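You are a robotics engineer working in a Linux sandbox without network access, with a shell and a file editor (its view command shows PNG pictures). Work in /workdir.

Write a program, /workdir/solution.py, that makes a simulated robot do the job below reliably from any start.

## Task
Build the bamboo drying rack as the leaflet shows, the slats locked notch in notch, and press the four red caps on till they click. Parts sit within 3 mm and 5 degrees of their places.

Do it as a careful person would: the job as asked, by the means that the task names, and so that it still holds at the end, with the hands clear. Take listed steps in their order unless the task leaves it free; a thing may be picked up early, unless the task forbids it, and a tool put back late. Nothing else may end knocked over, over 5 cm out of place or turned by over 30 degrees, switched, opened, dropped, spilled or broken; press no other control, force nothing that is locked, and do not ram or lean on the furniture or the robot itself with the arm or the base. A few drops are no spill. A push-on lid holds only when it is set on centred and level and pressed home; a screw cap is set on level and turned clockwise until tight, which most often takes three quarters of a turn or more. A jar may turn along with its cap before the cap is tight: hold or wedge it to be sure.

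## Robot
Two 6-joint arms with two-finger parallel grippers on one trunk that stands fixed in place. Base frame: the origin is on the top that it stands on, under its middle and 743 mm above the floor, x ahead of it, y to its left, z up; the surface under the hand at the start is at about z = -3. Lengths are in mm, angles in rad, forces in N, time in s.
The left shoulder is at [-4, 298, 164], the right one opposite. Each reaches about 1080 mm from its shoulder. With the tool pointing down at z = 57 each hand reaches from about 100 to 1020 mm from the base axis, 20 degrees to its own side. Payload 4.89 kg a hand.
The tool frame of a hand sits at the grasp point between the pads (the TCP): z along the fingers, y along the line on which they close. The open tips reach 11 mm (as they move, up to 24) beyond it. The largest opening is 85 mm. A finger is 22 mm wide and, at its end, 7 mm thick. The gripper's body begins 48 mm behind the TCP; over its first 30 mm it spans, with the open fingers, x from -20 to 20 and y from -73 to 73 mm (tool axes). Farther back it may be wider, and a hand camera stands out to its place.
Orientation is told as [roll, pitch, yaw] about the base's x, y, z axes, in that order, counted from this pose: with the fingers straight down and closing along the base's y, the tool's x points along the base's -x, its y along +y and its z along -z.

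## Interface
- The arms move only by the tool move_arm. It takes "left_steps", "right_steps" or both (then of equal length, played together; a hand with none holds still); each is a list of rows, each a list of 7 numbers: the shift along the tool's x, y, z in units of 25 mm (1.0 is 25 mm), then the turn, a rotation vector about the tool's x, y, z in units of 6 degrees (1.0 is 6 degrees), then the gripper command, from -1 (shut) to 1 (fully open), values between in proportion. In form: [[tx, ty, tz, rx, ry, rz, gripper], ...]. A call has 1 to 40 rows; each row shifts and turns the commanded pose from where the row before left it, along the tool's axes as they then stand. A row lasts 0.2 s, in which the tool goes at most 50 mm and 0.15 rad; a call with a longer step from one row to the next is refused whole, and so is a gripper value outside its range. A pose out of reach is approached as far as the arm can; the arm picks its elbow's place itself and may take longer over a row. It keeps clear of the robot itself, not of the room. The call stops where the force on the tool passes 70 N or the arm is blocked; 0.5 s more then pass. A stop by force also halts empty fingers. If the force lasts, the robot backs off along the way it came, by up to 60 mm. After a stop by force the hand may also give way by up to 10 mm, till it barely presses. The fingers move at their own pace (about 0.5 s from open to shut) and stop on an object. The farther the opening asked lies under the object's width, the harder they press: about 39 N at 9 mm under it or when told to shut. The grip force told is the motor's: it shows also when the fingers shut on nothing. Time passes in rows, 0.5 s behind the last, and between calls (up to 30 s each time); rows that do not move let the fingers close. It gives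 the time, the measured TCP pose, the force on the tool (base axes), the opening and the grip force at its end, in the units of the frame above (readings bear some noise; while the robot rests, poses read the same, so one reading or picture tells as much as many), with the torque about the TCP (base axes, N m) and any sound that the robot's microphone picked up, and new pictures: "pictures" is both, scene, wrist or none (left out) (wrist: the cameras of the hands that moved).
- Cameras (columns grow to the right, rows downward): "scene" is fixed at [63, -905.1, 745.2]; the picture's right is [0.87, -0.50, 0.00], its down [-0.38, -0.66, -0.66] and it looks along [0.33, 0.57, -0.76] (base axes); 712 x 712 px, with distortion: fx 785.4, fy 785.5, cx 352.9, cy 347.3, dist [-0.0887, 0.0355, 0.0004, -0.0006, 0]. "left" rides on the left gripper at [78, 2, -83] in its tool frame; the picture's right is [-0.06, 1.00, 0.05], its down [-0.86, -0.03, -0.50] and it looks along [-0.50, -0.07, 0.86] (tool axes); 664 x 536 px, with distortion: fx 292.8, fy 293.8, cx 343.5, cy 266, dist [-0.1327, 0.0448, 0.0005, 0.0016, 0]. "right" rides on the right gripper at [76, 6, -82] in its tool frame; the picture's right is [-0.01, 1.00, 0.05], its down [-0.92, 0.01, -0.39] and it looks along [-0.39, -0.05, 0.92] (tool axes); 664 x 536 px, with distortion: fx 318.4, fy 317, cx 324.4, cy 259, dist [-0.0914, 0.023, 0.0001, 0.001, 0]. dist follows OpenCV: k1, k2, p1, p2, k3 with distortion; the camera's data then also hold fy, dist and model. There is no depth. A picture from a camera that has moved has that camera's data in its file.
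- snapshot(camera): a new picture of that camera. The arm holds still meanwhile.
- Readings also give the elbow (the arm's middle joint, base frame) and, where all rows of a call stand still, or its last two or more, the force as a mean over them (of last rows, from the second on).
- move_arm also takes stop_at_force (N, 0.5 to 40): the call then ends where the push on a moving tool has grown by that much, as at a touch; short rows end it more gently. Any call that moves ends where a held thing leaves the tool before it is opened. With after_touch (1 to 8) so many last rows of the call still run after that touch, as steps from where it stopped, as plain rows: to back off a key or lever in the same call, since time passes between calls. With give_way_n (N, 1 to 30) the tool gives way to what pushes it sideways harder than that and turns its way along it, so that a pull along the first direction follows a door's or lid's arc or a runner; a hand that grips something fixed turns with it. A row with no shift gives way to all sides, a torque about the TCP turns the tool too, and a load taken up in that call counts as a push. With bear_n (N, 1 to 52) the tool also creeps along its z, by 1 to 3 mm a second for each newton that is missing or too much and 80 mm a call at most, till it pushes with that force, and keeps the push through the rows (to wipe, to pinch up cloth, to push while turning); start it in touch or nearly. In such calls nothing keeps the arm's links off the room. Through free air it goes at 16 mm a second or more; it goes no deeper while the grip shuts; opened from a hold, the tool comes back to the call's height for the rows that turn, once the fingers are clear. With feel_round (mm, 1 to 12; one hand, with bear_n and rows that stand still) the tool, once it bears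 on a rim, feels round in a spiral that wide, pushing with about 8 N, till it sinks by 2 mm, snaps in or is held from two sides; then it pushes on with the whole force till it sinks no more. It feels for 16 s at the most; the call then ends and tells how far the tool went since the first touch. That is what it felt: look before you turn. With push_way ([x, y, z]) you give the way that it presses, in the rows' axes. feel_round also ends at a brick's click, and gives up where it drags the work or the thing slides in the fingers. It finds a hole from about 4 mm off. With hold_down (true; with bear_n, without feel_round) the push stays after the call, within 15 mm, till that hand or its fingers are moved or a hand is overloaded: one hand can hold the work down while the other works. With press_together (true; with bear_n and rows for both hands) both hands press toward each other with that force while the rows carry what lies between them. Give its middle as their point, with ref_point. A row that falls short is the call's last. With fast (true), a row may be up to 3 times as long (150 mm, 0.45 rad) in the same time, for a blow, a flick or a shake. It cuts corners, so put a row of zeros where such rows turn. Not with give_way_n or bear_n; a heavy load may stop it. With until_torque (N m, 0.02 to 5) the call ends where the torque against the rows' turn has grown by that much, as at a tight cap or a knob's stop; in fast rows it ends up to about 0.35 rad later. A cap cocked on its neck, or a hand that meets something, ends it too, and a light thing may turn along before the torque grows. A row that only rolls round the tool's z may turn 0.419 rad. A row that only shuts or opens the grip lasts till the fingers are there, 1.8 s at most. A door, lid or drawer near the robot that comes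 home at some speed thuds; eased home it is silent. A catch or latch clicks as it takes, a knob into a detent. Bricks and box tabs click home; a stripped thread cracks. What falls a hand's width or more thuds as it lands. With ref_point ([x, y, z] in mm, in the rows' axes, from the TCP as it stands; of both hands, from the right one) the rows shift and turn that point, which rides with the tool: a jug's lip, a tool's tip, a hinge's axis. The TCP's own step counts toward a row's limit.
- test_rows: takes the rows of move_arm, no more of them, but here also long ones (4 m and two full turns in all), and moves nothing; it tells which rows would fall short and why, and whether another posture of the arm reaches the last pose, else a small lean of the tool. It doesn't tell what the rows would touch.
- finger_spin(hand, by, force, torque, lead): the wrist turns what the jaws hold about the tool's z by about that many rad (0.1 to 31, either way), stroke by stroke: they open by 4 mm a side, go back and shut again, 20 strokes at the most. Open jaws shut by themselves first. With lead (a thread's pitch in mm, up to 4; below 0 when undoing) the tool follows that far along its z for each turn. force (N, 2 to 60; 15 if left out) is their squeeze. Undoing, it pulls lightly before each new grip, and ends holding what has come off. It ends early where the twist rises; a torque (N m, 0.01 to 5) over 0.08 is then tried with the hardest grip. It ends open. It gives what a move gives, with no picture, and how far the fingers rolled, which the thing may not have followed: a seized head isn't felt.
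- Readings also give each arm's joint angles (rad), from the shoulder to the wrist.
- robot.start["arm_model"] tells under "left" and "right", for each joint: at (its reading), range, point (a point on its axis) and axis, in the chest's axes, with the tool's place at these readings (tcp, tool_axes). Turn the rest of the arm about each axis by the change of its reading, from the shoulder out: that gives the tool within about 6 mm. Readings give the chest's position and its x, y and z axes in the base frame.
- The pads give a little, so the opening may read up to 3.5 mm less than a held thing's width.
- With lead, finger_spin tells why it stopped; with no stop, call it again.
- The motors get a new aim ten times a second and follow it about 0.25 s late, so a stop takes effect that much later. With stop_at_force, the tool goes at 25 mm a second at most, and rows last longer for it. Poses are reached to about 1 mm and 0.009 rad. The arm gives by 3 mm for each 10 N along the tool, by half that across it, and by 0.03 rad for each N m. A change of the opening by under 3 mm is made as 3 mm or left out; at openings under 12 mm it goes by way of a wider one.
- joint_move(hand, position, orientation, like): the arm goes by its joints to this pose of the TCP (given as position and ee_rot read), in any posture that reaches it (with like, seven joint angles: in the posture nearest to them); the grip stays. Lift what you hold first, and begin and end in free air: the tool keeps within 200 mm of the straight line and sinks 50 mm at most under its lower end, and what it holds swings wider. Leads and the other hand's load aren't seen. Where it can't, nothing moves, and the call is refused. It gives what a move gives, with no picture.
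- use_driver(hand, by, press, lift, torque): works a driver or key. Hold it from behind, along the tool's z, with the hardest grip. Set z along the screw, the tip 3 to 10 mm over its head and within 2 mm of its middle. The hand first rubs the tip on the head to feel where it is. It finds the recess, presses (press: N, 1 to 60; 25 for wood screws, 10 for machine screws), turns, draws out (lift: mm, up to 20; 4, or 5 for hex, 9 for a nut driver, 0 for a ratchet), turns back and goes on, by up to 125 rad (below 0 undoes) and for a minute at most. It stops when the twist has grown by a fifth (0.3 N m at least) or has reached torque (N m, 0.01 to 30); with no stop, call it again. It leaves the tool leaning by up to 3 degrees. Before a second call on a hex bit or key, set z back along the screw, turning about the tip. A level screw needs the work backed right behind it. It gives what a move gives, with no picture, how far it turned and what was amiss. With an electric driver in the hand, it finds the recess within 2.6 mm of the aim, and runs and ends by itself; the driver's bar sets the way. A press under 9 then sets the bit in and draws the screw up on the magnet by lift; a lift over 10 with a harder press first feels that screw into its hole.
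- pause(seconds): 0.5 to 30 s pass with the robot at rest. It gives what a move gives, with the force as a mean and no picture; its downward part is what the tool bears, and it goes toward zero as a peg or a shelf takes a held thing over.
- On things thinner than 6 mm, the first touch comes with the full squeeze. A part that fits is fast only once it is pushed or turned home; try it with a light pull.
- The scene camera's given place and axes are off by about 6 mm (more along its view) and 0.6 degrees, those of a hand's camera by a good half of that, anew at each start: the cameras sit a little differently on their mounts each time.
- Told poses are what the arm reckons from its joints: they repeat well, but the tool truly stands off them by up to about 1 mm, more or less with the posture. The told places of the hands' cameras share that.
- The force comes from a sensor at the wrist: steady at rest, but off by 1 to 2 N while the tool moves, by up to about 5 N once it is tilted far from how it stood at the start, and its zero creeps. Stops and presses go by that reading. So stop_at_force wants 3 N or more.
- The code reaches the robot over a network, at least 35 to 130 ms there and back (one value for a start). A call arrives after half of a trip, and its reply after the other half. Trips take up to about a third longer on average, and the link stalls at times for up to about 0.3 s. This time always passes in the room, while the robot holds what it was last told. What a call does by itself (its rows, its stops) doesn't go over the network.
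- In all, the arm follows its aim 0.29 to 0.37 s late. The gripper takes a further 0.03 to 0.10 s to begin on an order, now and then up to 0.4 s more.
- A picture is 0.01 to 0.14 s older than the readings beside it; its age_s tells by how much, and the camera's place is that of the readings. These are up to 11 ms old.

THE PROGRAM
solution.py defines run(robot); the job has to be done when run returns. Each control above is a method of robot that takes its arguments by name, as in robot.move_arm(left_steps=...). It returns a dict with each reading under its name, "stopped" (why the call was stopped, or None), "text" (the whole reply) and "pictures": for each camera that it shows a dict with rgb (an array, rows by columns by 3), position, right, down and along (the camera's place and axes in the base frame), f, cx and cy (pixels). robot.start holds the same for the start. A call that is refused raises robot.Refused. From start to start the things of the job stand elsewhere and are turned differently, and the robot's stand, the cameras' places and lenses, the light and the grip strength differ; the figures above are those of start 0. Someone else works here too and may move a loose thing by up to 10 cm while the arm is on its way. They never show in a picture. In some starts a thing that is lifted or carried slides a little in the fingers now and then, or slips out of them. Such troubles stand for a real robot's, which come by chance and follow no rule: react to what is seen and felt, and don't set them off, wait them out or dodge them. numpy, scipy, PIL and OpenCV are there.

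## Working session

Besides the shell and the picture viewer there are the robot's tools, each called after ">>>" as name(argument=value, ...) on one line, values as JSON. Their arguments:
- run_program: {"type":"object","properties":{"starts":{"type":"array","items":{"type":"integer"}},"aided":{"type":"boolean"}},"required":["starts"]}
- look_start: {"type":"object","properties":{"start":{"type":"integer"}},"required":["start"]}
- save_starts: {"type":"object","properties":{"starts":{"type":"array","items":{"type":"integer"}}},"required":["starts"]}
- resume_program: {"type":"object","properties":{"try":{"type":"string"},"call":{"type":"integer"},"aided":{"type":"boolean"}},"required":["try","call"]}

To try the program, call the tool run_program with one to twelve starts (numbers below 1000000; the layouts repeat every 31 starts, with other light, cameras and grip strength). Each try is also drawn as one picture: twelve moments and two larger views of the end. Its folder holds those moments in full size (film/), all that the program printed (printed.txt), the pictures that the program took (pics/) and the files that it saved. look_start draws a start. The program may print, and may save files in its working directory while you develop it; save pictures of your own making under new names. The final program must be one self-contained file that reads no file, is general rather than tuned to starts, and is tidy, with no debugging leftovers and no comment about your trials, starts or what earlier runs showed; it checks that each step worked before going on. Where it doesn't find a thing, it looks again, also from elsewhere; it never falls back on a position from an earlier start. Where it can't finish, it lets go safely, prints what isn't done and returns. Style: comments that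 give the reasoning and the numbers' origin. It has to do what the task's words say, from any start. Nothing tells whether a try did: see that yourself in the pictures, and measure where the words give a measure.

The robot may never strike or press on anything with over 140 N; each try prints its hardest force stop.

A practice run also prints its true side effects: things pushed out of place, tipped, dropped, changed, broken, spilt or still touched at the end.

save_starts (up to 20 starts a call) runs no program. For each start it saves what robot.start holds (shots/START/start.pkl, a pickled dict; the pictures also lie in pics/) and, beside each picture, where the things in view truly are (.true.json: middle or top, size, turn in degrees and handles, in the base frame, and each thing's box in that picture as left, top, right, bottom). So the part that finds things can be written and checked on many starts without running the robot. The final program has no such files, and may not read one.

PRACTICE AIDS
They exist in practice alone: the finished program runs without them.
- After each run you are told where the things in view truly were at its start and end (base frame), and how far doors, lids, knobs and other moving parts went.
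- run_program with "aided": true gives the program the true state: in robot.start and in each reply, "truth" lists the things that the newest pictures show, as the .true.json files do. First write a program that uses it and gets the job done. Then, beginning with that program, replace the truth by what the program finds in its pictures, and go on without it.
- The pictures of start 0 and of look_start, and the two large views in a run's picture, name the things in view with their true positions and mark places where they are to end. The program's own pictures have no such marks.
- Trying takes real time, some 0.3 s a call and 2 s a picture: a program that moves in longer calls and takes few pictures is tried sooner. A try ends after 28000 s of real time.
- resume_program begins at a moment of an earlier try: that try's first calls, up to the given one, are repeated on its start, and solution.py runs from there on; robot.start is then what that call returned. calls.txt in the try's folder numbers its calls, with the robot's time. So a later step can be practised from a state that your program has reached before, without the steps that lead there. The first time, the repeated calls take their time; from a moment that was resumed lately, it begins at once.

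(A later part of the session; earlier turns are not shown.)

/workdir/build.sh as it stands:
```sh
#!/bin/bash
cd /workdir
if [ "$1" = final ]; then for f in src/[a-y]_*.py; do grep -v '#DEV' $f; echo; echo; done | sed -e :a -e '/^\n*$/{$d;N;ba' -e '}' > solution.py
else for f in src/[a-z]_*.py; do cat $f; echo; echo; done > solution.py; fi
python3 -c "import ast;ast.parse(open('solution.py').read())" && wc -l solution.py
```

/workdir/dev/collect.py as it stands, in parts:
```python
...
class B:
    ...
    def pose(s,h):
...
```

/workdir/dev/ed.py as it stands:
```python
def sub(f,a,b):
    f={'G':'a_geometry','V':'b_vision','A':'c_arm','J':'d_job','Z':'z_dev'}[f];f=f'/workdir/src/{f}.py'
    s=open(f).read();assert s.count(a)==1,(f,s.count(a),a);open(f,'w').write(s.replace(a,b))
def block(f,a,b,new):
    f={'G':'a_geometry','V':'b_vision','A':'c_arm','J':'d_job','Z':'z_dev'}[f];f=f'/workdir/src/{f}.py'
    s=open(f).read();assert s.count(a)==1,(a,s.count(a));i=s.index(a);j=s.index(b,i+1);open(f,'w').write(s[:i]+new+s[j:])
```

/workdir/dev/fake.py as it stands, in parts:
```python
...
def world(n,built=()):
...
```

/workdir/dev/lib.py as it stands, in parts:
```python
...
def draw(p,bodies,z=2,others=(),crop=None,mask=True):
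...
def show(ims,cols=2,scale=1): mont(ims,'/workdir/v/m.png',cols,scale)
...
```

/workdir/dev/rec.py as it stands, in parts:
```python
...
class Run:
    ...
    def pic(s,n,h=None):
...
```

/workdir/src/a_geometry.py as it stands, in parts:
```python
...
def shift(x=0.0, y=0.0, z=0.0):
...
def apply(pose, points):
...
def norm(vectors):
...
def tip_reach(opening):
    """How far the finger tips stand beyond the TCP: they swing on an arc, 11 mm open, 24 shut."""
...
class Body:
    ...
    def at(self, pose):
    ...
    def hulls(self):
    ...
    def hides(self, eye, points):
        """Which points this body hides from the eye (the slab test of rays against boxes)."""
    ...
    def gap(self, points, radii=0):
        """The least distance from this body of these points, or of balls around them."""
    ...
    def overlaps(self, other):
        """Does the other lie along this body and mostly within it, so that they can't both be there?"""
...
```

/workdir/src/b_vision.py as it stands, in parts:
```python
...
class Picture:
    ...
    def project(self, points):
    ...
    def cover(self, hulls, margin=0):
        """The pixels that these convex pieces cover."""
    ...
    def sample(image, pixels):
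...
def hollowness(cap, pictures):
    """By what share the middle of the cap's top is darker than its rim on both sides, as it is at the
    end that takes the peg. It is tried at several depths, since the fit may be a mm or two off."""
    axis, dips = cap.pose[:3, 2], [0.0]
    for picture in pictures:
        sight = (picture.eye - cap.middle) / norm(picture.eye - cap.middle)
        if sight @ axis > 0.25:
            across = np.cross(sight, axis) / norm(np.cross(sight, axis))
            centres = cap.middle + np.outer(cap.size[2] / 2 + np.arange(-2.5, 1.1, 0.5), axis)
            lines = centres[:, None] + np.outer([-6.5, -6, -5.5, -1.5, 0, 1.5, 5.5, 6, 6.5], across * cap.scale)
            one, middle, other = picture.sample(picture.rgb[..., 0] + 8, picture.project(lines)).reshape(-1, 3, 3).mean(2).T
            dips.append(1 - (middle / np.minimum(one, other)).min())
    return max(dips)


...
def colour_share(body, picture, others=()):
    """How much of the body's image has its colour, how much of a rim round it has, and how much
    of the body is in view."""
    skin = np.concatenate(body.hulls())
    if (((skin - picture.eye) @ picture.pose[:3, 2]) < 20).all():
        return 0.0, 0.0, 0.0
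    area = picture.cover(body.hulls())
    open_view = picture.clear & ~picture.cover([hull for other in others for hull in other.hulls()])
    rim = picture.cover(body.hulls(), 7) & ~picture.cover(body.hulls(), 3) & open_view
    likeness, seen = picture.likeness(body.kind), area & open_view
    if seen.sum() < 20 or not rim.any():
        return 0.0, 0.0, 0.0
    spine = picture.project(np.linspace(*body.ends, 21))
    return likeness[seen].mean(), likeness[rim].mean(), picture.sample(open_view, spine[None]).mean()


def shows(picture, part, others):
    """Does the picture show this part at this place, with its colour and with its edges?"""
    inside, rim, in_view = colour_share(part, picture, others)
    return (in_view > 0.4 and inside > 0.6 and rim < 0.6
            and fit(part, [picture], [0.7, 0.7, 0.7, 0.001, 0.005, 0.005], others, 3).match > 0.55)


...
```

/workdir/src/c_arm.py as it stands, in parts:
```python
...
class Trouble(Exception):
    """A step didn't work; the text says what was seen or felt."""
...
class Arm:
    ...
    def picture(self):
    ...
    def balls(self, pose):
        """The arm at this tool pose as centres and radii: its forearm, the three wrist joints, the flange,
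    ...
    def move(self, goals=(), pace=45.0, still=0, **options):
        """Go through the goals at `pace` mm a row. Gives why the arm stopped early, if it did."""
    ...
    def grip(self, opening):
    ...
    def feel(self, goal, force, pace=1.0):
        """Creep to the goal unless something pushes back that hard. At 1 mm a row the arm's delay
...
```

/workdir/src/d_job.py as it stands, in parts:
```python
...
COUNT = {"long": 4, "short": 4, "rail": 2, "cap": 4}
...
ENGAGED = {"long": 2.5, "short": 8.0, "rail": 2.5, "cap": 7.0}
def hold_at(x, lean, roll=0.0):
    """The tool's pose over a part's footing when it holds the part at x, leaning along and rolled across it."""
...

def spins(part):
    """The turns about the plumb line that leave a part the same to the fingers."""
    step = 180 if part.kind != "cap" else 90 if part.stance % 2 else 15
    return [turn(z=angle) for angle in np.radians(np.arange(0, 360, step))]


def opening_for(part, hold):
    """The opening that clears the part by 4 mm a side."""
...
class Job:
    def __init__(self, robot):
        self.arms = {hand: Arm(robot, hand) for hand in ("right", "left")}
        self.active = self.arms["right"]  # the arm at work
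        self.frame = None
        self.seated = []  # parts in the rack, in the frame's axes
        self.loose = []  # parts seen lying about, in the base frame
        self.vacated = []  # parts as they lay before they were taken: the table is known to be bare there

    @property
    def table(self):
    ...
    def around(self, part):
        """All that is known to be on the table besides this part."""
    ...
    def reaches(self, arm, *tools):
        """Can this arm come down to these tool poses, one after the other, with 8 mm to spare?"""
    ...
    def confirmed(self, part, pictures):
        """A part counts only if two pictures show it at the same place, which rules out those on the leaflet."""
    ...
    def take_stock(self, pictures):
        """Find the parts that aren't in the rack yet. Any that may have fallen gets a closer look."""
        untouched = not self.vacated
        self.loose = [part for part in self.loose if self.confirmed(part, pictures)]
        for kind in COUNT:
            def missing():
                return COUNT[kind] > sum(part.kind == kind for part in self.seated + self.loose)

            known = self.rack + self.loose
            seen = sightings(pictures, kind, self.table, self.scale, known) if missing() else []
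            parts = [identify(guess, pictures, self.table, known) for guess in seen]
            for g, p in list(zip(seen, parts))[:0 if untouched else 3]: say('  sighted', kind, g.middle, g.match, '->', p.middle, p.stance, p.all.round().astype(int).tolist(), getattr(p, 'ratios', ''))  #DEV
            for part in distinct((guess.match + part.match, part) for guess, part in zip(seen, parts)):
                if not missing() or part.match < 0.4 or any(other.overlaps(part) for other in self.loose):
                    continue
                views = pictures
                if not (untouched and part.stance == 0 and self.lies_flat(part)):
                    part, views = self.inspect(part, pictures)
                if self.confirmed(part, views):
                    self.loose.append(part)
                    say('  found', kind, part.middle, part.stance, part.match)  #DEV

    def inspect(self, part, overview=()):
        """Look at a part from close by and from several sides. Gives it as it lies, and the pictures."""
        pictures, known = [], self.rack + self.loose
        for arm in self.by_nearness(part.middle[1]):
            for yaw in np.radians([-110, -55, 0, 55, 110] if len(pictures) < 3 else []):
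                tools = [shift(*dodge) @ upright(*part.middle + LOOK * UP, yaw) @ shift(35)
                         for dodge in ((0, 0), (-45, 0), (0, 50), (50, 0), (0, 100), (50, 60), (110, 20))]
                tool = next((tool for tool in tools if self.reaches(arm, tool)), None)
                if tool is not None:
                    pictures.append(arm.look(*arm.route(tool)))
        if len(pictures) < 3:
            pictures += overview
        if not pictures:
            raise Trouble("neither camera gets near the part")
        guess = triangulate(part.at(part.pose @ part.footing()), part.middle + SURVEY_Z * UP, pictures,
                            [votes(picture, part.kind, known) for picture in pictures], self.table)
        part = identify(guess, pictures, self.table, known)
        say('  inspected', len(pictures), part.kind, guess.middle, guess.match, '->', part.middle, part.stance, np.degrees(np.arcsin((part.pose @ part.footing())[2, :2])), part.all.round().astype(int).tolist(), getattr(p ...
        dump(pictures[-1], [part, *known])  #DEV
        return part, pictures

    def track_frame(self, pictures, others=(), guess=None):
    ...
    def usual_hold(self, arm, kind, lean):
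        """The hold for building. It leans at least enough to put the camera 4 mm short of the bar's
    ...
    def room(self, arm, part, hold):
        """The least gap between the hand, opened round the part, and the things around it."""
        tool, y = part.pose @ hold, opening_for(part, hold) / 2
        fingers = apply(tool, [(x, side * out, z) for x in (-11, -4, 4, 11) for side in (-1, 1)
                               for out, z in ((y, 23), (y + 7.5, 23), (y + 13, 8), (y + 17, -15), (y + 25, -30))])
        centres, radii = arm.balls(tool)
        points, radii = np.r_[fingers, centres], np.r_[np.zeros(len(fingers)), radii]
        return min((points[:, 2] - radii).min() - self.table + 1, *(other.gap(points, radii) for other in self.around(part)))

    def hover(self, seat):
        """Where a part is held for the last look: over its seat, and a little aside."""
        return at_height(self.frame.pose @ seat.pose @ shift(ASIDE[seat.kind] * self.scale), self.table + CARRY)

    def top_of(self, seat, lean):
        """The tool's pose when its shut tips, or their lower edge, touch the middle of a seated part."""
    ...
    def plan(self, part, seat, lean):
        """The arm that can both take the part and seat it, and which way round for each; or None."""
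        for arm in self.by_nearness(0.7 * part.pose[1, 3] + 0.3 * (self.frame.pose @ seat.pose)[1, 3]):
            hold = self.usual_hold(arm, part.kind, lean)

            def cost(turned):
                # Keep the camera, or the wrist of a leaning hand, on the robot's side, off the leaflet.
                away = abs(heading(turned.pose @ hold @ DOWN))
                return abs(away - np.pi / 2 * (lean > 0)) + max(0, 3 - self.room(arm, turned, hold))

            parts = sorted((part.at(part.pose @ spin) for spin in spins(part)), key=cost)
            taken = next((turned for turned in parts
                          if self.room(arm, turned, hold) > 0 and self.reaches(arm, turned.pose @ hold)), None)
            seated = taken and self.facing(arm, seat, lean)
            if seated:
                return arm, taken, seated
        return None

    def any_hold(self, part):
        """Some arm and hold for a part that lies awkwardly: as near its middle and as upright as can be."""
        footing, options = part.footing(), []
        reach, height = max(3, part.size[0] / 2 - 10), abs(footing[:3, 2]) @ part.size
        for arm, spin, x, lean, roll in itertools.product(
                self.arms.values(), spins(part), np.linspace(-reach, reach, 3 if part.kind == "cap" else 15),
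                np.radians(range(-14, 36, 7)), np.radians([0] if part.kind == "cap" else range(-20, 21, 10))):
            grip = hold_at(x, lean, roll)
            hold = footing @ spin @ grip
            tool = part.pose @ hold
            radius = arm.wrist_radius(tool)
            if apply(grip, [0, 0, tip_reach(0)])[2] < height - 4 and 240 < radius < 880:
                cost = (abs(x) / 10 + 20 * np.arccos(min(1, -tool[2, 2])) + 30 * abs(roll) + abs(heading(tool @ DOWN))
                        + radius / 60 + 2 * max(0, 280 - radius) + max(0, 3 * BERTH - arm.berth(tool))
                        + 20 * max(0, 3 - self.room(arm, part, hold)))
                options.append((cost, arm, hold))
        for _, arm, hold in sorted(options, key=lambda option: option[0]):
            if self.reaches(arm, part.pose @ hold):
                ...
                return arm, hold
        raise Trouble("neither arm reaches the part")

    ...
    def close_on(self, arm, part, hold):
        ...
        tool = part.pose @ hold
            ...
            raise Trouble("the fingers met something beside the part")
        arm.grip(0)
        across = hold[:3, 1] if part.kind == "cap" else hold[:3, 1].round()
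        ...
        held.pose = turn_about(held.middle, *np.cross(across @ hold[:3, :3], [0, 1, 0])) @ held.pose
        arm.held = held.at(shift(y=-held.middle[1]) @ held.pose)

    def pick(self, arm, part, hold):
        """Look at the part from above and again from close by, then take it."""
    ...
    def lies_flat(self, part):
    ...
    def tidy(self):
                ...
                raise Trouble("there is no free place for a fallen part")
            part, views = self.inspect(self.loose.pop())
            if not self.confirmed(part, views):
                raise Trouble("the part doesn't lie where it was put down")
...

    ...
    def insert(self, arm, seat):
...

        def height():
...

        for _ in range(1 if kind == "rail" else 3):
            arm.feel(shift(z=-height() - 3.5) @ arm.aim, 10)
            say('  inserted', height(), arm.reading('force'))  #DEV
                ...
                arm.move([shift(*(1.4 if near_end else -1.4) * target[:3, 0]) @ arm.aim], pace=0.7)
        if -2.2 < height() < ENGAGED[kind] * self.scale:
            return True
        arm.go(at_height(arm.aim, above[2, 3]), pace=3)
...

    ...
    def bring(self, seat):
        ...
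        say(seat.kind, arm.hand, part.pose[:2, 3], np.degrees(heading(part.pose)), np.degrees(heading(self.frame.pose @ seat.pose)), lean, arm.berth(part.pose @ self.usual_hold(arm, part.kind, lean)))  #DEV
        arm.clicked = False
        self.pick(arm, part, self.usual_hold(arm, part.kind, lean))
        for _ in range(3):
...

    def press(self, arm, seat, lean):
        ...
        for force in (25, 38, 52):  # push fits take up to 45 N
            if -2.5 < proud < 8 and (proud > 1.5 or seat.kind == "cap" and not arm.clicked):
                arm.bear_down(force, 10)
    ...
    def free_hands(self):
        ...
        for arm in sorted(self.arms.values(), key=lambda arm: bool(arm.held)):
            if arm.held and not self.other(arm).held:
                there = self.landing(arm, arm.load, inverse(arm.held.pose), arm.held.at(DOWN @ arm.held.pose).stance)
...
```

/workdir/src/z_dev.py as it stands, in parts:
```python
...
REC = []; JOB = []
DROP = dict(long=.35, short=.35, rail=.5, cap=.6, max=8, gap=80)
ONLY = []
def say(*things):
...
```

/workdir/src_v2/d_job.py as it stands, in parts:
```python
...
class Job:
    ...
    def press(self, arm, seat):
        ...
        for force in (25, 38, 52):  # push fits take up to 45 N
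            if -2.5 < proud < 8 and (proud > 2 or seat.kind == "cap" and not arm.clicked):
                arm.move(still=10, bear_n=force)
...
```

View /workdir/v/m.png

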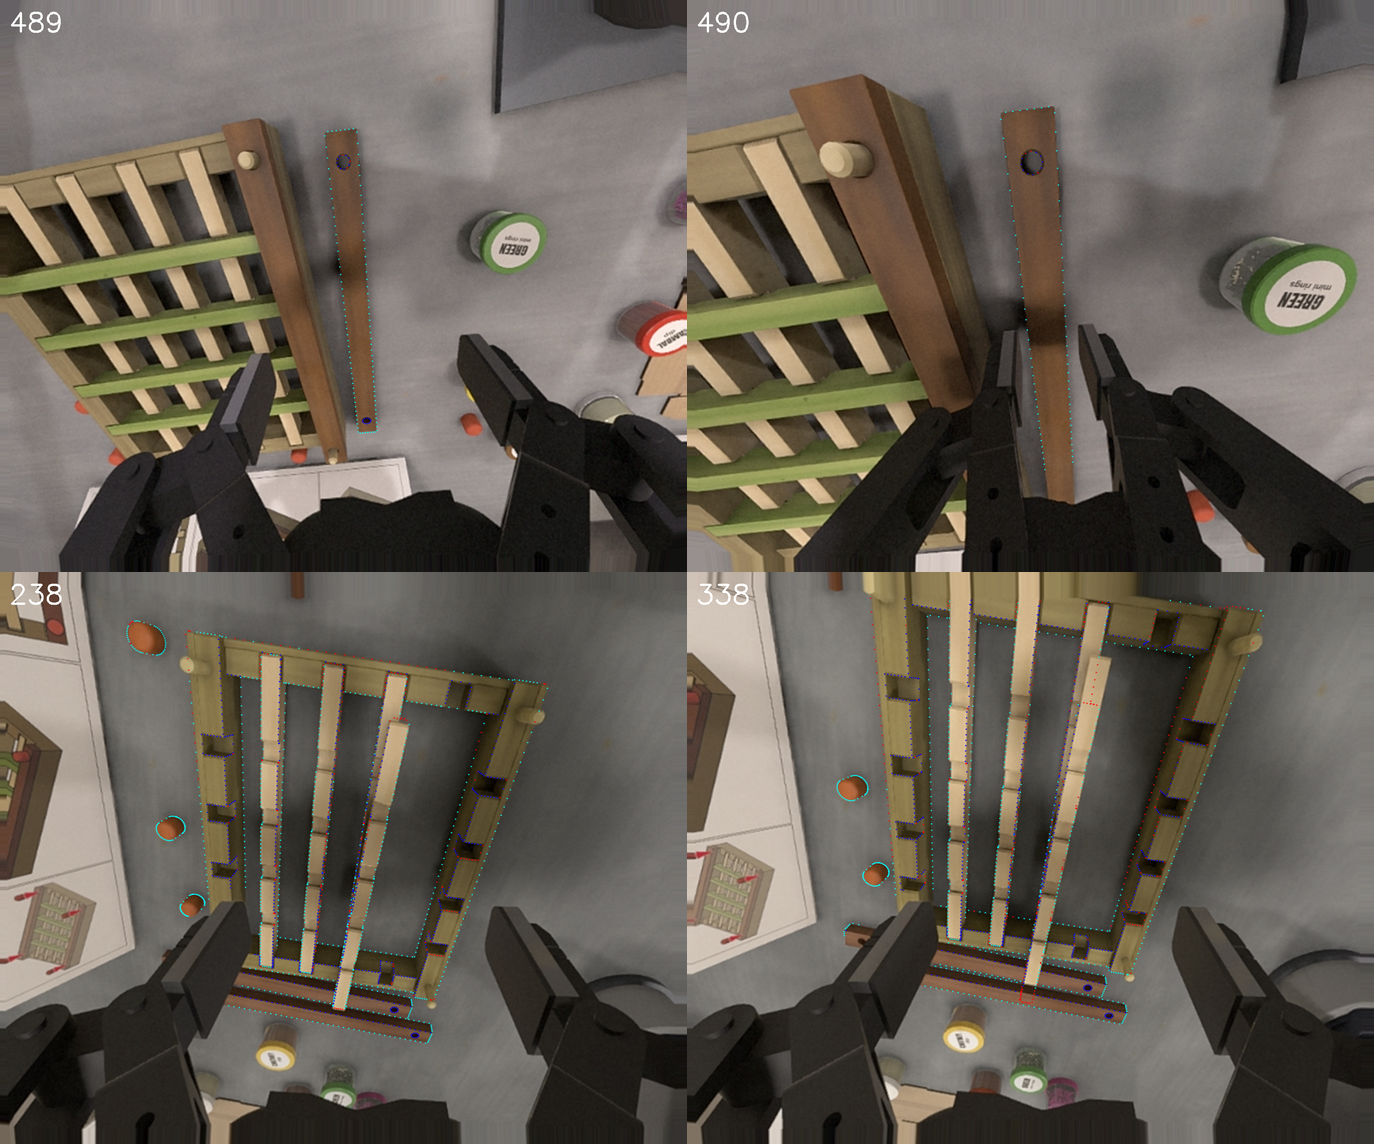

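```bash
cd /workdir/dev && python3 - <<'E'
from ed import *
block('J','        tool, y = part.pose @ hold, opening_for','    def hover(','''        tool, y = part.pose @ hold, opening_for(part, hold) / 2
        z = tip_reach(2 * y)
        profile = (y, z), (y + 7.5, z), (y + 12, z - 8), (y + 17, z - 37), (72, 2 * z - 97)  # from tip to knuckle
        fingers = apply(tool, [(x, side * out, along) for x in (-11, -4, 4, 11) for side in (-1, 1)
                               for a, b in zip(profile, profile[1:]) for out, along in np.linspace(a, b, 8)])
        centres, radii = arm.balls(tool)
        points, radii = np.r_[fingers, centres], np.r_[np.zeros(len(fingers)), radii]
        return min((points[:, 2] - radii).min() - self.table + 1,
                   *(norm(finger_tips(tool, y) - snag).min() - 12 for snag in self.snags),
                   *(other.gap(points, radii) for other in self.around(part)))

''')
sub('J','''def spins(part):''','''def finger_tips(tool, y):
    return apply(tool, [(0, side * y, tip_reach(2 * y)) for side in (-1, 1)])


def spins(part):''')
sub('J','''the table is known to be bare there
''','''the table is known to be bare there
        self.snags = []  # where finger tips were when the hand met something unforeseen
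''')
block('J','        tool = part.pose @ hold\n        if arm.move([tool @ shift(z=-20)','        arm.grip(0)','''        tool = part.pose @ hold
        stopped = arm.move([tool @ shift(z=-20), tool], pace=2, stop_at_force=6)
        if stopped and norm((arm.tool - tool)[:3, 3]) > 4:  # any higher, and the pads would miss a rail's middle
            self.snags += list(finger_tips(tool, opening_for(part, hold) / 2))
            raise Trouble("the fingers met something beside the part")
''')
block('V','    area = picture.cover(body.hulls())','def shows(','''    spine = np.linspace(*body.ends, 21)
    in_front = [other for other in others if other.hides(picture.eye, spine).any()]
    open_view, bare = (picture.clear & ~picture.cover([hull for other in group for hull in other.hulls()])
                       for group in (in_front, others))
    rim = picture.cover(body.hulls(), 7) & ~picture.cover(body.hulls(), 3) & bare
    likeness, seen = picture.likeness(body.kind), picture.cover(body.hulls()) & open_view
    if seen.sum() < 20 or not rim.any():
        return 0.0, 0.0, 0.0
    return likeness[seen].mean(), likeness[rim].mean(), picture.sample(open_view, picture.project(spine)[None]).mean()


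''')
sub('V','''one, middle, other = picture.sample(picture.rgb[..., 0] + 8, picture.project(lines)).reshape(-1, 3, 3).mean(2).T''','''red = picture.sample(picture.rgb[..., 0], picture.project(lines)) + 8
            one, middle, other = red.reshape(-1, 3, 3).mean(2).T''')
block('J','                views = pictures\n','    def inspect(','''                if untouched and part.stance == 0 and self.lies_flat(part) and self.confirmed(part, pictures):
                    self.loose.append(part)
                elif part := self.inspect(part, pictures):
                    self.loose.append(part)

''')
sub('J','Gives it as it lies, and the pictures."""','Gives it as it lies; None if it is no such part."""')
sub('J','''        if not pictures:
            raise Trouble("neither camera gets near the part")
''','''        if not pictures:
            return None
''')
sub('J','''        return part, pictures
''','''        fresh = not any(other.overlaps(part) for other in known[1:])
        return part if fresh and part.match > 0.65 and self.confirmed(part, pictures) else None
''')
sub('J','''            part, views = self.inspect(self.loose.pop())
            if not self.confirmed(part, views):''','''            part = self.inspect(self.loose.pop())
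            if not part:''')
E
cat > t18.py <<'E'
from fake import *
lib.say=lambda *a:None
for n in range(31):
    J,F=world(n);out=[]
    for k in COUNT:
        J,F=world(n,list(COUNT)[:list(COUNT).index(k)]);a=J.arms['right']
        out.append(sorted(round(max(J.room(a,p.at(p.pose@s),J.usual_hold(a,k,0)) for s in spins(p)),1) for p in J.loose if p.kind==k)[:2])
    if np.min(out)<3:print(n,np.array(out).ravel())
t=time.time();J.room(a,J.loose[0],hold_at(0,0));print(time.time()-t)
E
timeout 500 python3 t18.py
```

```text
0 [0.2 3.4 3.4 3.4 3.8 3.8 3.6 3.6]
3 [2.8 3.4 3.4 3.4 3.8 3.8 3.7 3.7]
4 [3.4 3.4 3.4 3.4 2.2 2.5 3.6 3.6]
7 [1.  2.6 3.4 3.4 3.8 3.8 3.7 3.7]
13 [3.4 3.4 1.6 2.1 3.8 3.8 3.7 3.7]
20 [3.4 3.4 3.4 3.4 0.9 1.4 3.6 3.6]
22 [0.7 0.7 3.4 3.4 3.7 3.7 3.6 3.6]
23 [3.4 3.4 1.  3.4 3.8 3.8 3.6 3.6]
26 [0.1 3.4 3.4 3.4 3.9 3.9 3.8 3.8]
27 [3.4 3.4 1.4 1.5 3.9 3.9 2.8 3.3]
28 [0.9 0.9 3.4 3.4 3.9 3.9 3.6 3.8]
0.003180980682373047
```

```bash
cd /workdir/dev && python3 - <<'E'
from ed import *
sub('J','if self.room(arm, turned, hold) > 0 and self.reaches(arm, turned.pose @ hold)), None)','if self.room(arm, turned, hold) > 1 and self.reaches(arm, turned.pose @ hold)), None)')
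sub('Z','long=.35, short=.35, rail=.5, cap=.6, max=8','long=.35, short=.35, rail=.5, cap=.6, max=0')
E
cd .. && ./build.sh; ls runs/019_start124; cat runs/019_start124/printed.txt | tail -3 | cut -c1-200
```

```text
1715 solution.py
calls.txt
film
film.png
pics
printed.txt
rec.pkl
say.txt
solution.py
cap: the part has slipped out of the fingers
cap: the part has slipped out of the fingers
The rack is built and its four caps are pressed on.
```

>>> run_program(starts=[170,172,183,162,168,175,177,181], aided=true)

```text
start 170: the program ran to its end; ended at 907 s after 363 calls; force stops 0; side effects: none; picture: runs/020_start170/film.png
truly, at the start (base frame, mm): rack frame middle [273.0, 20.0, 19.0], turned -102.0 degrees; long slat middle [234.0, -154.0, -1.0], turned 166.0 degrees; short slat middle [280.0, -251.0, -1.0], turned 169.0 degrees; long slat middle [256.0, -210.0, -1.0], turned -8.0 degrees; short slat middle [227.0, -365.0, -1.0], turned -12.0 degrees; long slat middle [294.0, -320.0, -1.0], turned 172.0 degrees; short slat middle [265.0, -432.0, -1.0], turned -9.0 degrees; long slat middle [267.0, -283.0, -1.0], turned -9.0 degrees; short slat middle [336.0, -495.0, -1.0], turned -16.0 degrees; top rail middle [449.0, 259.0, -3.0], turned -7.0 degrees; top rail middle [361.0, 215.0, -3.0], turned -15.0 degrees; peg cap middle [416.0, 48.0, -1.0], turned 71.0 degrees; peg cap middle [470.0, 109.0, -1.0], turned -82.0 degrees; peg cap middle [431.0, -147.0, -1.0], turned 137.0 degrees; peg cap middle [380.0, -157.0, -1.0], turned 161.0 degrees; leaflet middle [570.0, -95.0, 124.0], turned -101.0 degrees
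truly, at the end (base frame, mm): rack frame middle [273.0, 20.0, 19.0], turned -102.0 degrees; long slat middle [332.0, 7.0, 11.0], turned -102.0 degrees; short slat middle [257.0, -53.0, 17.0], turned 168.0 degrees; long slat middle [293.0, 16.0, 11.0], turned 78.0 degrees; short slat middle [268.0, -4.0, 17.0], turned -12.0 degrees; long slat middle [215.0, 32.0, 11.0], turned -102.0 degrees; short slat middle [278.0, 45.0, 17.0], turned -12.0 degrees; long slat middle [254.0, 24.0, 11.0], turned 78.0 degrees; short slat middle [289.0, 93.0, 17.0], turned -12.0 degrees; top rail middle [176.0, 41.0, 31.0], turned -102.0 degrees; top rail middle [371.0, -2.0, 31.0], turned -102.0 degrees; peg cap middle [396.0, 117.0, 45.0], turned 103.0 degrees; peg cap middle [202.0, 160.0, 45.0], turned 32.0 degrees; peg cap middle [150.0, -77.0, 46.0], turned -10.0 degrees; peg cap middle [345.0, -120.0, 46.0], turned 103.0 degrees; lid middle [309.0, -683.0, 442.0], turned -100.0 degrees
The rack is built and its four caps are pressed on.

start 172: the program ran to its end; ended at 965 s after 390 calls; force stops 0; side effects: none; picture: runs/020_start172/film.png
truly, at the start (base frame, mm): rack frame middle [227.0, 35.0, 19.0], turned -86.0 degrees; long slat middle [450.0, -456.0, 0.0], turned 14.0 degrees; short slat middle [264.0, -340.0, 0.0], turned 10.0 degrees; long slat middle [318.0, -203.0, 0.0], turned 5.0 degrees; short slat middle [388.0, -368.0, 0.0], turned 16.0 degrees; long slat middle [288.0, 305.0, 0.0], turned 9.0 degrees; short slat middle [472.0, -400.0, 0.0], turned 9.0 degrees; long slat middle [425.0, -278.0, 0.0], turned 10.0 degrees; short slat middle [318.0, -130.0, 0.0], turned 22.0 degrees; top rail middle [358.0, -234.0,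 -2.0], turned -177.0 degrees; top rail middle [288.0, 234.0, -2.0], turned -8.0 degrees; peg cap middle [385.0, 158.0, 0.0], turned 110.0 degrees; peg cap middle [418.0, 135.0, 0.0], turned 83.0 degrees; peg cap middle [424.0, -26.0, 0.0], turned 91.0 degrees; peg cap middle [441.0, 14.0, 0.0], turned 76.0 degrees; leaflet middle [581.0, 12.0, 125.0], turned -82.0 degrees
truly, at the end (base frame, mm): rack frame middle [227.0, 35.0, 19.0], turned -86.0 degrees; long slat middle [170.0, 31.0, 12.0], turned 94.0 degrees; short slat middle [222.0, 106.0, 17.0], turned -176.0 degrees; long slat middle [284.0, 39.0, 12.0], turned 94.0 degrees; short slat middle [229.0, 12.0, 17.0], turned 4.0 degrees; long slat middle [246.0, 36.0, 12.0], turned -86.0 degrees; short slat middle [225.0, 59.0, 17.0], turned -176.0 degrees; long slat middle [208.0, 34.0, 12.0], turned 94.0 degrees; short slat middle [231.0, -36.0, 17.0], turned 4.0 degrees; top rail middle [132.0, 29.0, 31.0], turned -86.0 degrees; top rail middle [322.0, 41.0, 31.0], turned -86.0 degrees; peg cap middle [315.0, 157.0, 45.0], turned 159.0 degrees; peg cap middle [125.0, 145.0, 45.0], turned -125.0 degrees; peg cap middle [330.0, -75.0, 45.0], turned 50.0 degrees; peg cap middle [140.0, -87.0, 45.0], turned -73.0 degrees; lid middle [537.0, -724.0, 444.0], turned -74.0 degrees
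short slat: the part isn't where it was
The rack is built and its four caps are pressed on.

start 183: the program ran to its end; ended at 1172 s after 506 calls; force stops 0; side effects: none; picture: runs/020_start183/film.png
truly, at the start (base frame, mm): rack frame middle [304.0, -41.0, 24.0], turned -96.0 degrees; long slat middle [304.0, -222.0, 3.0], turned -3.0 degrees; short slat middle [298.0, -395.0, 3.0], turned -10.0 degrees; long slat middle [323.0, -276.0, 3.0], turned -9.0 degrees; short slat middle [286.0, -445.0, 3.0], turned -6.0 degrees; long slat middle [299.0, -303.0, 3.0], turned 171.0 degrees; short slat middle [276.0, -496.0, 3.0], turned -5.0 degrees; long slat middle [312.0, -354.0, 3.0], turned -6.0 degrees; short slat middle [236.0, -558.0, 3.0], turned -12.0 degrees; top rail middle [387.0, 221.0, 1.0], turned -7.0 degrees; top rail middle [424.0, 148.0, 1.0], turned -10.0 degrees; peg cap middle [462.0, 22.0, 3.0], turned 86.0 degrees; peg cap middle [466.0, 99.0, 3.0], turned -44.0 degrees; peg cap middle [450.0, -140.0, 3.0], turned 43.0 degrees; peg cap middle [474.0, -11.0, 3.0], turned -170.0 degrees; leaflet middle [601.0, -133.0, 127.0], turned -97.0 degrees
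truly, at the end (base frame, mm): rack frame middle [304.0, -42.0, 24.0], turned -96.0 degrees; long slat middle [368.0, -48.0, 16.0], turned 84.0 degrees; short slat middle [296.0, -121.0, 22.0], turned -6.0 degrees; long slat middle [326.0, -44.0, 16.0], turned 84.0 degrees; short slat middle [301.0, -68.0, 22.0], turned -6.0 degrees; long slat middle [283.0, -40.0, 16.0], turned -96.0 degrees; short slat middle [306.0, -15.0, 22.0], turned -6.0 degrees; long slat middle [240.0, -35.0, 16.0], turned 84.0 degrees; short slat middle [312.0, 38.0, 22.0], turned -5.0 degrees; top rail middle [198.0, -31.0, 37.0], turned -96.0 degrees; top rail middle [411.0, -53.0, 37.0], turned -96.0 degrees; peg cap middle [211.0, 98.0, 52.0], turned -160.0 degrees; peg cap middle [423.0, 77.0, 53.0], turned -5.0 degrees; peg cap middle [397.0, -182.0, 52.0], turned -7.0 degrees; peg cap middle [185.0, -161.0, 52.0], turned 94.0 degrees; lid middle [358.0, -749.0, 445.0], turned -97.0 degrees
long slat: the part has slipped out of the fingers
short slat: the part has slipped out of the fingers
The rack is built and its four caps are pressed on.

start 162: the program ran to its end; ended at 2111 s after 875 calls; force stops 1, the hardest at 86 N; side effects: none; picture: runs/020_start162/film.png
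truly, at the start (base frame, mm): rack frame middle [345.0, -124.0, 26.0], turned -82.0 degrees; long slat middle [385.0, -284.0, 6.0], turned 10.0 degrees; short slat middle [373.0, -340.0, 6.0], turned -174.0 degrees; long slat middle [316.0, -507.0, 6.0], turned 174.0 degrees; short slat middle [421.0, -455.0, 6.0], turned 2.0 degrees; long slat middle [434.0, -369.0, 6.0], turned 9.0 degrees; short slat middle [421.0, -402.0, 6.0], turned 11.0 degrees; long slat middle [432.0, -568.0, 6.0], turned 14.0 degrees; short slat middle [583.0, -484.0, 6.0], turned 16.0 degrees; top rail middle [395.0, 144.0, 4.0], turned 5.0 degrees; top rail middle [336.0, 84.0, 4.0], turned -4.0 degrees; peg cap middle [532.0, -90.0, 6.0], turned 129.0 degrees; peg cap middle [561.0, -267.0, 6.0], turned 166.0 degrees; peg cap middle [518.0, 49.0, 6.0], turned -160.0 degrees; peg cap middle [495.0, -152.0, 6.0], turned 85.0 degrees; pink food colour bottle middle [583.0, -786.0, 404.0], turned -82.0 degrees
truly, at the end (base frame, mm): rack frame middle [454.0, -335.0, 34.0], turned -100.0 degrees; long slat middle [513.0, -346.0, 31.0], turned 80.0 degrees; short slat middle [440.0, -409.0, 32.0], turned 170.0 degrees; long slat middle [435.0, -332.0, 25.0], turned 80.0 degrees; short slat middle [458.0, -311.0, 32.0], turned -10.0 degrees; long slat middle [474.0, -339.0, 28.0], turned 80.0 degrees; short slat middle [449.0, -360.0, 32.0], turned -10.0 degrees; long slat middle [396.0, -325.0, 22.0], turned 80.0 degrees; short slat middle [467.0, -262.0, 32.0], turned -10.0 degrees; top rail middle [354.0, -317.0, 38.0], turned -100.0 degrees; top rail middle [550.0, -352.0, 54.0], turned -100.0 degrees; peg cap middle [532.0, -90.0, 6.0], turned 129.0 degrees; peg cap middle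 [518.0, 49.0, 6.0], turned -160.0 degrees; peg cap middle [316.0, -509.0, 6.0], turned 66.0 degrees
short slat: the part isn't where it was
cap: the frame isn't in view
cap: the right arm stopped: stopped in row 11 (right hand): the force on the tool passed its limit at 86 N (the readings are from after the stop); the commanded pose is now the measured one
cap: the part met something on its way down to the table
cap: the part met something on its way down to the table
cap: the part isn't where it was
cap: the part doesn't lie where it was put down
cap: the frame can't be made out from close by
cap: the frame can't be made out from close by
Stopped: a cap isn't in after 8 tries
Not done. Still to fit: 4 x cap

start 168: the program ran to its end; ended at 889 s after 359 calls; force stops 0; side effects: none; picture: runs/020_start168/film.png
truly, at the start (base frame, mm): rack frame middle [283.0, -109.0, 23.0], turned -91.0 degrees; long slat middle [233.0, -293.0, 3.0], turned -4.0 degrees; short slat middle [317.0, -372.0, 3.0], turned 171.0 degrees; long slat middle [291.0, -332.0, 3.0], turned -6.0 degrees; short slat middle [306.0, -519.0, 3.0], turned 5.0 degrees; long slat middle [302.0, -465.0, 3.0], turned 3.0 degrees; short slat middle [337.0, -546.0, 3.0], turned 6.0 degrees; long slat middle [295.0, -414.0, 3.0], turned -2.0 degrees; short slat middle [151.0, -612.0, 3.0], turned -9.0 degrees; top rail middle [343.0, 149.0, 2.0], turned 5.0 degrees; top rail middle [288.0, 80.0, 2.0], turned 174.0 degrees; peg cap middle [418.0, -14.0, 3.0], turned 68.0 degrees; peg cap middle [442.0, -123.0, 3.0], turned -172.0 degrees; peg cap middle [407.0, -281.0, 3.0], turned -44.0 degrees; peg cap middle [420.0, -186.0, 3.0], turned 73.0 degrees; leaflet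 middle [564.0, -173.0, 128.0], turned -91.0 degrees
truly, at the end (base frame, mm): rack frame middle [284.0, -109.0, 23.0], turned -91.0 degrees; long slat middle [225.0, -108.0, 15.0], turned 89.0 degrees; short slat middle [283.0, -183.0, 21.0], turned 179.0 degrees; long slat middle [343.0, -111.0, 15.0], turned 89.0 degrees; short slat middle [284.0, -134.0, 21.0], turned -1.0 degrees; long slat middle [264.0, -109.0, 15.0], turned -91.0 degrees; short slat middle [285.0, -84.0, 21.0], turned -1.0 degrees; long slat middle [304.0, -110.0, 15.0], turned -91.0 degrees; short slat middle [286.0, -36.0, 21.0], turned -1.0 degrees; top rail middle [186.0, -108.0, 35.0], turned -91.0 degrees; top rail middle [383.0, -111.0, 35.0], turned 89.0 degrees; peg cap middle [385.0, 9.0, 50.0], turned 113.0 degrees; peg cap middle [188.0, 13.0, 49.0], turned -51.0 degrees; peg cap middle [380.0, -231.0, 49.0], turned -90.0 degrees; peg cap middle [184.0, -227.0, 50.0], turned -124.0 degrees
The rack is built and its four caps are pressed on.

start 175: the program ran to its end; ended at 1004 s after 404 calls; force stops 0; side effects: none; picture: runs/020_start175/film.png
truly, at the start (base frame, mm): rack frame middle [336.0, 126.0, 18.0], turned -75.0 degrees; long slat middle [350.0, -50.0, -1.0], turned 13.0 degrees; short slat middle [356.0, -249.0, -1.0], turned 9.0 degrees; long slat middle [280.0, -121.0, -1.0], turned 5.0 degrees; short slat middle [281.0, -302.0, -1.0], turned 15.0 degrees; long slat middle [305.0, -178.0, -1.0], turned 9.0 degrees; short slat middle [479.0, -295.0, -1.0], turned 20.0 degrees; long slat middle [444.0, -205.0, -1.0], turned 6.0 degrees; short slat middle [331.0, -377.0, -1.0], turned 16.0 degrees; top rail middle [389.0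, 362.0, -3.0], turned 14.0 degrees; top rail middle [371.0, 321.0, -3.0], turned 13.0 degrees; peg cap middle [457.0, 203.0, -1.0], turned 34.0 degrees; peg cap middle [483.0, 177.0, -1.0], turned 108.0 degrees; peg cap middle [489.0, 129.0, -1.0], turned 119.0 degrees; peg cap middle [497.0, 28.0, -1.0], turned 72.0 degrees; satay middle [432.0, 435.0, 7.0], turned -79.0 degrees
truly, at the end (base frame, mm): rack frame middle [337.0, 126.0, 18.0], turned -75.0 degrees; long slat middle [392.0, 141.0, 10.0], turned 105.0 degrees; short slat middle [356.0, 57.0, 16.0], turned 15.0 degrees; long slat middle [356.0, 131.0, 10.0], turned 105.0 degrees; short slat middle [344.0, 104.0, 16.0], turned 15.0 degrees; long slat middle [319.0, 122.0, 10.0], turned 105.0 degrees; short slat middle [331.0, 150.0, 16.0], turned 15.0 degrees; long slat middle [282.0, 112.0, 10.0], turned 105.0 degrees; short slat middle [319.0, 196.0, 16.0], turned 15.0 degrees; top rail middle [245.0, 102.0, 29.0], turned -75.0 degrees; top rail middle [429.0, 151.0, 29.0], turned -75.0 degrees; peg cap middle [400.0, 263.0, 43.0], turned 93.0 degrees; peg cap middle [215.0, 214.0, 43.0], turned -117.0 degrees; peg cap middle [275.0, -10.0, 43.0], turned 13.0 degrees; peg cap middle [459.0, 38.0, 44.0], turned 41.0 degrees; light switch rocker middle [678.0, 488.0, 494.0], turned to 7.0 degrees (shut -7.0, open 7.0)
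truly, parts that move: light switch rocker turns from -7 (shut) to 7 (open) degrees: 7 at the start, 7 to 7 on the way, 7 at the end
short slat: the part doesn't lie in the fingers as it was taken
rail: the part isn't where it was
The rack is built and its four caps are pressed on.

start 177: the program ran to its end; ended at 842 s after 347 calls; force stops 0; side effects: none; picture: runs/020_start177/film.png
truly, at the start (base frame, mm): rack frame middle [309.0, 57.0, 21.0], turned -92.0 degrees; long slat middle [394.0, -293.0, 2.0], turned -177.0 degrees; short slat middle [317.0, -136.0, 2.0], turned -171.0 degrees; long slat middle [270.0, -448.0, 2.0], turned -6.0 degrees; short slat middle [351.0, -362.0, 2.0], turned 2.0 degrees; long slat middle [345.0, -407.0, 2.0], turned 3.0 degrees; short slat middle [316.0, -223.0, 2.0], turned -2.0 degrees; long slat middle [389.0, -265.0, 2.0], turned 2.0 degrees; short slat middle [392.0, -176.0, 2.0], turned -170.0 degrees; top rail middle [277.0, 328.0, 0.0], turned 3.0 degrees; top rail middle [387.0, 261.0, 0.0], turned 170.0 degrees; peg cap middle [510.0, 63.0, 2.0], turned 134.0 degrees; peg cap middle [456.0, 173.0, 2.0], turned -98.0 degrees; peg cap middle [485.0, 85.0, 2.0], turned 18.0 degrees; peg cap middle [465.0, -32.0, 2.0], turned 105.0 degrees; leaflet middle [636.0, 6.0, 127.0], turned -88.0 degrees
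truly, at the end (base frame, mm): rack frame middle [310.0, 57.0, 21.0], turned -92.0 degrees; long slat middle [291.0, 58.0, 13.0], turned -92.0 degrees; short slat middle [307.0, -14.0, 19.0], turned 178.0 degrees; long slat middle [252.0, 59.0, 13.0], turned -92.0 degrees; short slat middle [312.0, 128.0, 19.0], turned -2.0 degrees; long slat middle [366.0, 54.0, 13.0], turned -92.0 degrees; short slat middle [310.0, 81.0, 19.0], turned -2.0 degrees; long slat middle [329.0, 56.0, 13.0], turned 88.0 degrees; short slat middle [308.0, 34.0, 19.0], turned 178.0 degrees; top rail middle [215.0, 61.0, 32.0], turned -92.0 degrees; top rail middle [405.0, 53.0, 32.0], turned 88.0 degrees; peg cap middle [219.0, 176.0, 46.0], turned -108.0 degrees; peg cap middle [409.0, 169.0, 46.0], turned -55.0 degrees; peg cap middle [210.0, -55.0, 46.0], turned -120.0 degrees; peg cap middle [400.0, -63.0, 46.0], turned 58.0 degrees; lid middle [507.0, -722.0, 445.0], turned -79.0 degrees
The rack is built and its four caps are pressed on.

start 181: the program ran to its end; ended at 975 s after 399 calls; force stops 0; side effects: none; picture: runs/020_start181/film.png
truly, at the start (base frame, mm): rack frame middle [320.0, 7.0, 27.0], turned -92.0 degrees; long slat middle [321.0, -169.0, 6.0], turned -2.0 degrees; short slat middle [223.0, -356.0, 6.0], turned -1.0 degrees; long slat middle [266.0, -225.0, 6.0], turned 175.0 degrees; short slat middle [294.0, -407.0, 6.0], turned -7.0 degrees; long slat middle [275.0, -276.0, 6.0], turned -5.0 degrees; short slat middle [361.0, -453.0, 6.0], turned -1.0 degrees; long slat middle [210.0, -320.0, 6.0], turned -3.0 degrees; short slat middle [254.0, -492.0, 6.0], turned -2.0 degrees; top rail middle [364.0, 250.0, 4.0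], turned -4.0 degrees; top rail middle [382.0, 202.0, 4.0], turned 0.0 degrees; peg cap middle [486.0, 105.0, 6.0], turned 143.0 degrees; peg cap middle [479.0, 20.0, 6.0], turned 94.0 degrees; peg cap middle [442.0, -255.0, 6.0], turned 174.0 degrees; peg cap middle [464.0, -76.0, 6.0], turned -174.0 degrees; leaflet middle [595.0, -64.0, 130.0], turned -95.0 degrees
truly, at the end (base frame, mm): rack frame middle [320.0, 7.0, 27.0], turned -92.0 degrees; long slat middle [342.0, 6.0, 19.0], turned 88.0 degrees; short slat middle [319.0, -20.0, 25.0], turned -2.0 degrees; long slat middle [385.0, 5.0, 19.0], turned -92.0 degrees; short slat middle [322.0, 34.0, 25.0], turned -2.0 degrees; long slat middle [299.0, 9.0, 19.0], turned 88.0 degrees; short slat middle [317.0, -73.0, 25.0], turned -2.0 degrees; long slat middle [256.0, 10.0, 19.0], turned -92.0 degrees; short slat middle [324.0, 88.0, 25.0], turned -2.0 degrees; top rail middle [213.0, 11.0, 40.0], turned -92.0 degrees; top rail middle [428.0, 4.0, 40.0], turned -92.0 degrees; peg cap middle [433.0, 134.0, 56.0], turned -174.0 degrees; peg cap middle [218.0, 143.0, 56.0], turned -149.0 degrees; peg cap middle [208.0, -119.0, 57.0], turned 50.0 degrees; peg cap middle [423.0, -128.0, 56.0], turned 140.0 degrees; pink food colour bottle middle [377.0, -707.0, 404.0], turned -95.0 degrees
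The rack is built and its four caps are pressed on.
```

```bash
cd /workdir/dev; awk '/ cap (left|right)/{f=1} f' ../runs/020_start162/say.txt | head -32 | cut -c1-150; grep -B4 -A3 "doesn't lie in" ../runs/020_start175/say.txt | cut -c1-150; grep -h "pressed" -B1 ../runs/020_*/say.txt | head -12 | cut -c1-80
```

```text
#298 cap right [495.8 -151.9] 0.00 -36.91 0.00 318.22
#300   part [-0.1 -0.0 -0.0 -0.0 -0.0 -0.0] 1.00 (0.93 0.00 1.00) 0.24
#301   part [0.4 0.3 -0.0 -0.0 -0.0 -0.0] 1.00 (0.91 0.00 1.00) 0.22
#305   held [0.3 0.4 0.1 0.0 0.0 0.0] 1.00 [0.4 0.3 0.5 1.0 1.0 1.0] 17.70
#305   frame [0.5 -0.8 0.3 -1.8 -0.4 0.6] 0.77
#307    trim [0.1 -0.0 0.1 0.0]
#308    ! 775.50 ['heard: snap']
#308   inserted -2.33 [-1.1 -0.1 5.7]
#310   held [0.6 -0.2 0.1 -0.0 0.0 -0.0] 0.96 [0.4 0.3 0.5 1.0 1.0 1.0] 17.10
#310   frame [-0.9 3.1 -0.2 0.1 -0.8 17.6] 0.16
#312   frame [-2.3 3.5 0.0 -0.0 0.0 31.4] 0.08
#312   frame [-273.0 -77.2 -0.0 -0.1 0.1 1402.7] 0.16
#315   frame [4.0 -1.3 0.0 -0.0 -0.0 0.7] 0.15
#315   frame [-217.1 -84.4 0.0 -0.1 0.1 114.8] 0.22
#318   frame [1.0 -2.3 0.0 -0.0 0.0 -6.7] 0.19
#318   frame [-169.9 -113.8 0.0 -0.1 -0.1 -1378.2] 0.17
#318 TROUBLE the frame isn't in view
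#320    ! 803.60 ['heard: pop', 'stopped in row 11 (right hand): the force on the tool passed its limit at 86 N (the readings are from after the stop)
#320 TROUBLE the right arm stopped: stopped in row 11 (right hand): the force on the tool passed its limit at 86 N (the readings are from after the st
#322    ! 806.70 ['heard: thud, thud, thud']
#323   set down [385.6 -284.3 6.4] 0 34.12
#323 TROUBLE the part met something on its way down to the table
#326   set down [434.6 -369.0 6.1] 0 36.97
#326 TROUBLE the part met something on its way down to the table
#330   set down [316.2 -507.9 6.3] 0 -1.44
#356   frame [-0.5 -2.3 0.0 -0.1 0.2 -46.3] 0.05
#356   frame [-226.9 -77.6 2.4 -0.5 2.1 -332.6] 0.50
#356   frame [635.5 -56.6 0.0 -0.3 0.0 -1574.4] 0.06
#356   frame [-226.8 -77.6 2.4 -0.5 2.1 -332.6] 0.50
#356   frame [584.9 -56.0 0.1 -0.0 0.2 1563.2] 0.08
#356   frame [-226.8 -77.5 2.4 -0.5 2.1 -332.6] 0.50
#356   sighted cap [325.2 -516.3 5.2] 1.49 -> [324.0 -513.5 7.2] 1 [72, 73, 74, 69, 72, 69, 60, 62, 69, 71, 77, 76, 78, 79] [0.0 0.0]
#181 short right [479.0 -295.2] 19.64 14.59 0.00 8.74
#182   part [0.6 0.3 0.0 0.1 -0.0 1.6] 0.98 (0.99 0.00 1.00) 0.24
#183   part [-0.1 -0.2 0.0 0.0 0.0 -0.3] 1.00 (1.00 0.00 0.76) 0.16
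#186   held [-2.1 0.4 -0.1 -0.1 7.1 -3.7] 0.83 [8.4 0.2 1.3 3.0 43.6 4.3] 11.50
#186 TROUBLE the part doesn't lie in the fingers as it was taken
#190   set down [350.0 -50.0 -1.0] 0 -0.54
#216   frame [-0.4 -0.7 -0.1 0.8 2.0 -0.5] 0.86
#219 short right [350.0 -50.0] 12.86 14.57 0.00 200.71
#310   proud 2.02 [-0.1 -0.8 1.1]
#311   pressed 1.72 [-3.9 -3.9 23.9]
#312   pressed 1.52 [-7.7 -5.5 38.9]
#313   pressed 1.42 [-10.3 -7.4 51.2]
--
#332   proud 2.12 [-1.0 -0.6 1.8]
#333   pressed 1.82 [-4.4 -4.5 25.3]
#334   pressed 1.72 [-6.7 -6.0 37.5]
#335   pressed 1.82 [-10.6 -6.6 52.3]
--
#298   proud 1.53 [-0.1 0.6 0.9]
#299   pressed 1.23 [-6.3 0.3 24.5]
```

```bash
cd /workdir/dev && python3 - <<'E'
from ed import *
sub('J','arm.feel(shift(z=-height() - 3.5) @ arm.aim, 10)','felt = arm.feel(shift(z=-height() - 5) @ arm.aim, 10)')
sub('J','''        if -2.2 < height() < ENGAGED[kind] * self.scale:
''','''        # A cap that has clicked must never be lifted: the rack would come with it.
        if arm.clicked or felt and height() < ENGAGED[kind] * self.scale:
''')
sub('J','(proud > 1.5 or seat','(proud > 2 or seat')
sub('J','''        arm.clicked = False
        self.pick(arm, part, self.usual''','''        self.pick(arm, part, self.usual''')
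sub('J','''        arm.held = held.at(shift(y=-held.middle[1]) @ held.pose)
''','''        arm.held, arm.clicked = held.at(shift(y=-held.middle[1]) @ held.pose), False
''')
sub('J','if arm.held and not self.other(arm).held:','if arm.held and not arm.clicked and not self.other(arm).held:')
from rec import *
R=Run('020_start175');p=R.pic(186)
show([draw(p,[],1,mask=False)],1,1)
E
cat ../runs/020_*/say.txt | grep -o "heard: [a-z, ]*" | sort | uniq -c
python3 - <<'E'
import glob,re,numpy as np,collections
D=collections.defaultdict(list)
for f in glob.glob('/workdir/runs/0[12][09]_*/say.txt'):
    k=None
    if '010_' in f or '162' in f: continue
    for l in open(f):
        m=re.match(r'#\d+ (cap|long|short|rail) ',l)
        if m:k=m[1]
        m=re.match(r'#\d+\s+(inserted|proud) (\S+)',l)
        if m:D[m[1],k].append(float(m[2]))
        m=re.match(r'#\d+\s+(held|part|frame) \[.*?\] (\S+)',l)
        if m:D[m[1],k].append(float(m[2]))
for k in sorted(D,key=str):print(k,len(D[k]),np.sort(D[k])[:4],np.median(D[k]).round(2),np.sort(D[k])[-4:])
E
```

```text
      1 heard: pop
     29 heard: snap
      1 heard: thud, thud, thud
('frame', 'cap') 76 [0.67 0.71 0.73 0.73] 0.82 [0.89 0.9  0.91 0.93]
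('frame', 'long') 98 [0.62 0.7  0.74 0.74] 0.84 [0.9  0.9  0.9  0.91]
('frame', 'rail') 49 [0.82 0.84 0.84 0.85] 0.89 [0.92 0.92 0.92 0.94]
('frame', 'short') 88 [0.73 0.76 0.78 0.78] 0.84 [0.89 0.89 0.9  0.91]
('held', 'cap') 36 [0.52 0.58 0.81 0.92] 1.0 [1. 1. 1. 1.]
('held', 'long') 45 [0.71 0.84 0.92 0.95] 1.0 [1. 1. 1. 1.]
('held', 'rail') 19 [0.82 0.83 0.84 0.85] 0.89 [0.93 0.93 0.95 0.96]
('held', 'short') 42 [0.82 0.83 0.94 0.94] 1.0 [1. 1. 1. 1.]
('inserted', 'cap') 36 [-1.29 -0.01  0.05  0.08] 0.44 [1.61 1.72 2.03 6.91]
('inserted', 'long') 44 [-0.78 -0.68 -0.58 -0.5 ] 0.08 [0.52 0.75 0.81 4.61]
('inserted', 'rail') 19 [-0.43 -0.31 -0.28 -0.09] 0.02 [0.19 0.22 0.26 0.37]
('inserted', 'short') 40 [-0.55 -0.53 -0.5  -0.43] 0.04 [1.24 1.63 4.07 5.15]
('part', 'cap') 88 [0.9  0.94 0.96 0.96] 1.0 [1. 1. 1. 1.]
('part', 'long') 117 [0.24 0.42 0.8  0.82] 1.0 [1. 1. 1. 1.]
('part', 'rail') 61 [0.02 0.17 0.88 0.89] 0.96 [1. 1. 1. 1.]
('part', 'short') 123 [0.55 0.69 0.74 0.74] 1.0 [1. 1. 1. 1.]
('proud', 'cap') 36 [-0.27  0.02  0.06  0.22] 0.72 [1.76 2.02 2.12 2.75]
('proud', 'long') 43 [-0.71 -0.61 -0.51 -0.41] 0.09 [0.64 0.67 1.01 1.51]
('proud', 'rail') 19 [-0.33 -0.3  -0.29 -0.26] 0.04 [0.23 0.25 0.4  0.6 ]
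('proud', 'short') 40 [-0.71 -0.71 -0.61 -0.51] 0.32 [1.16 1.26 1.36 1.56]
```

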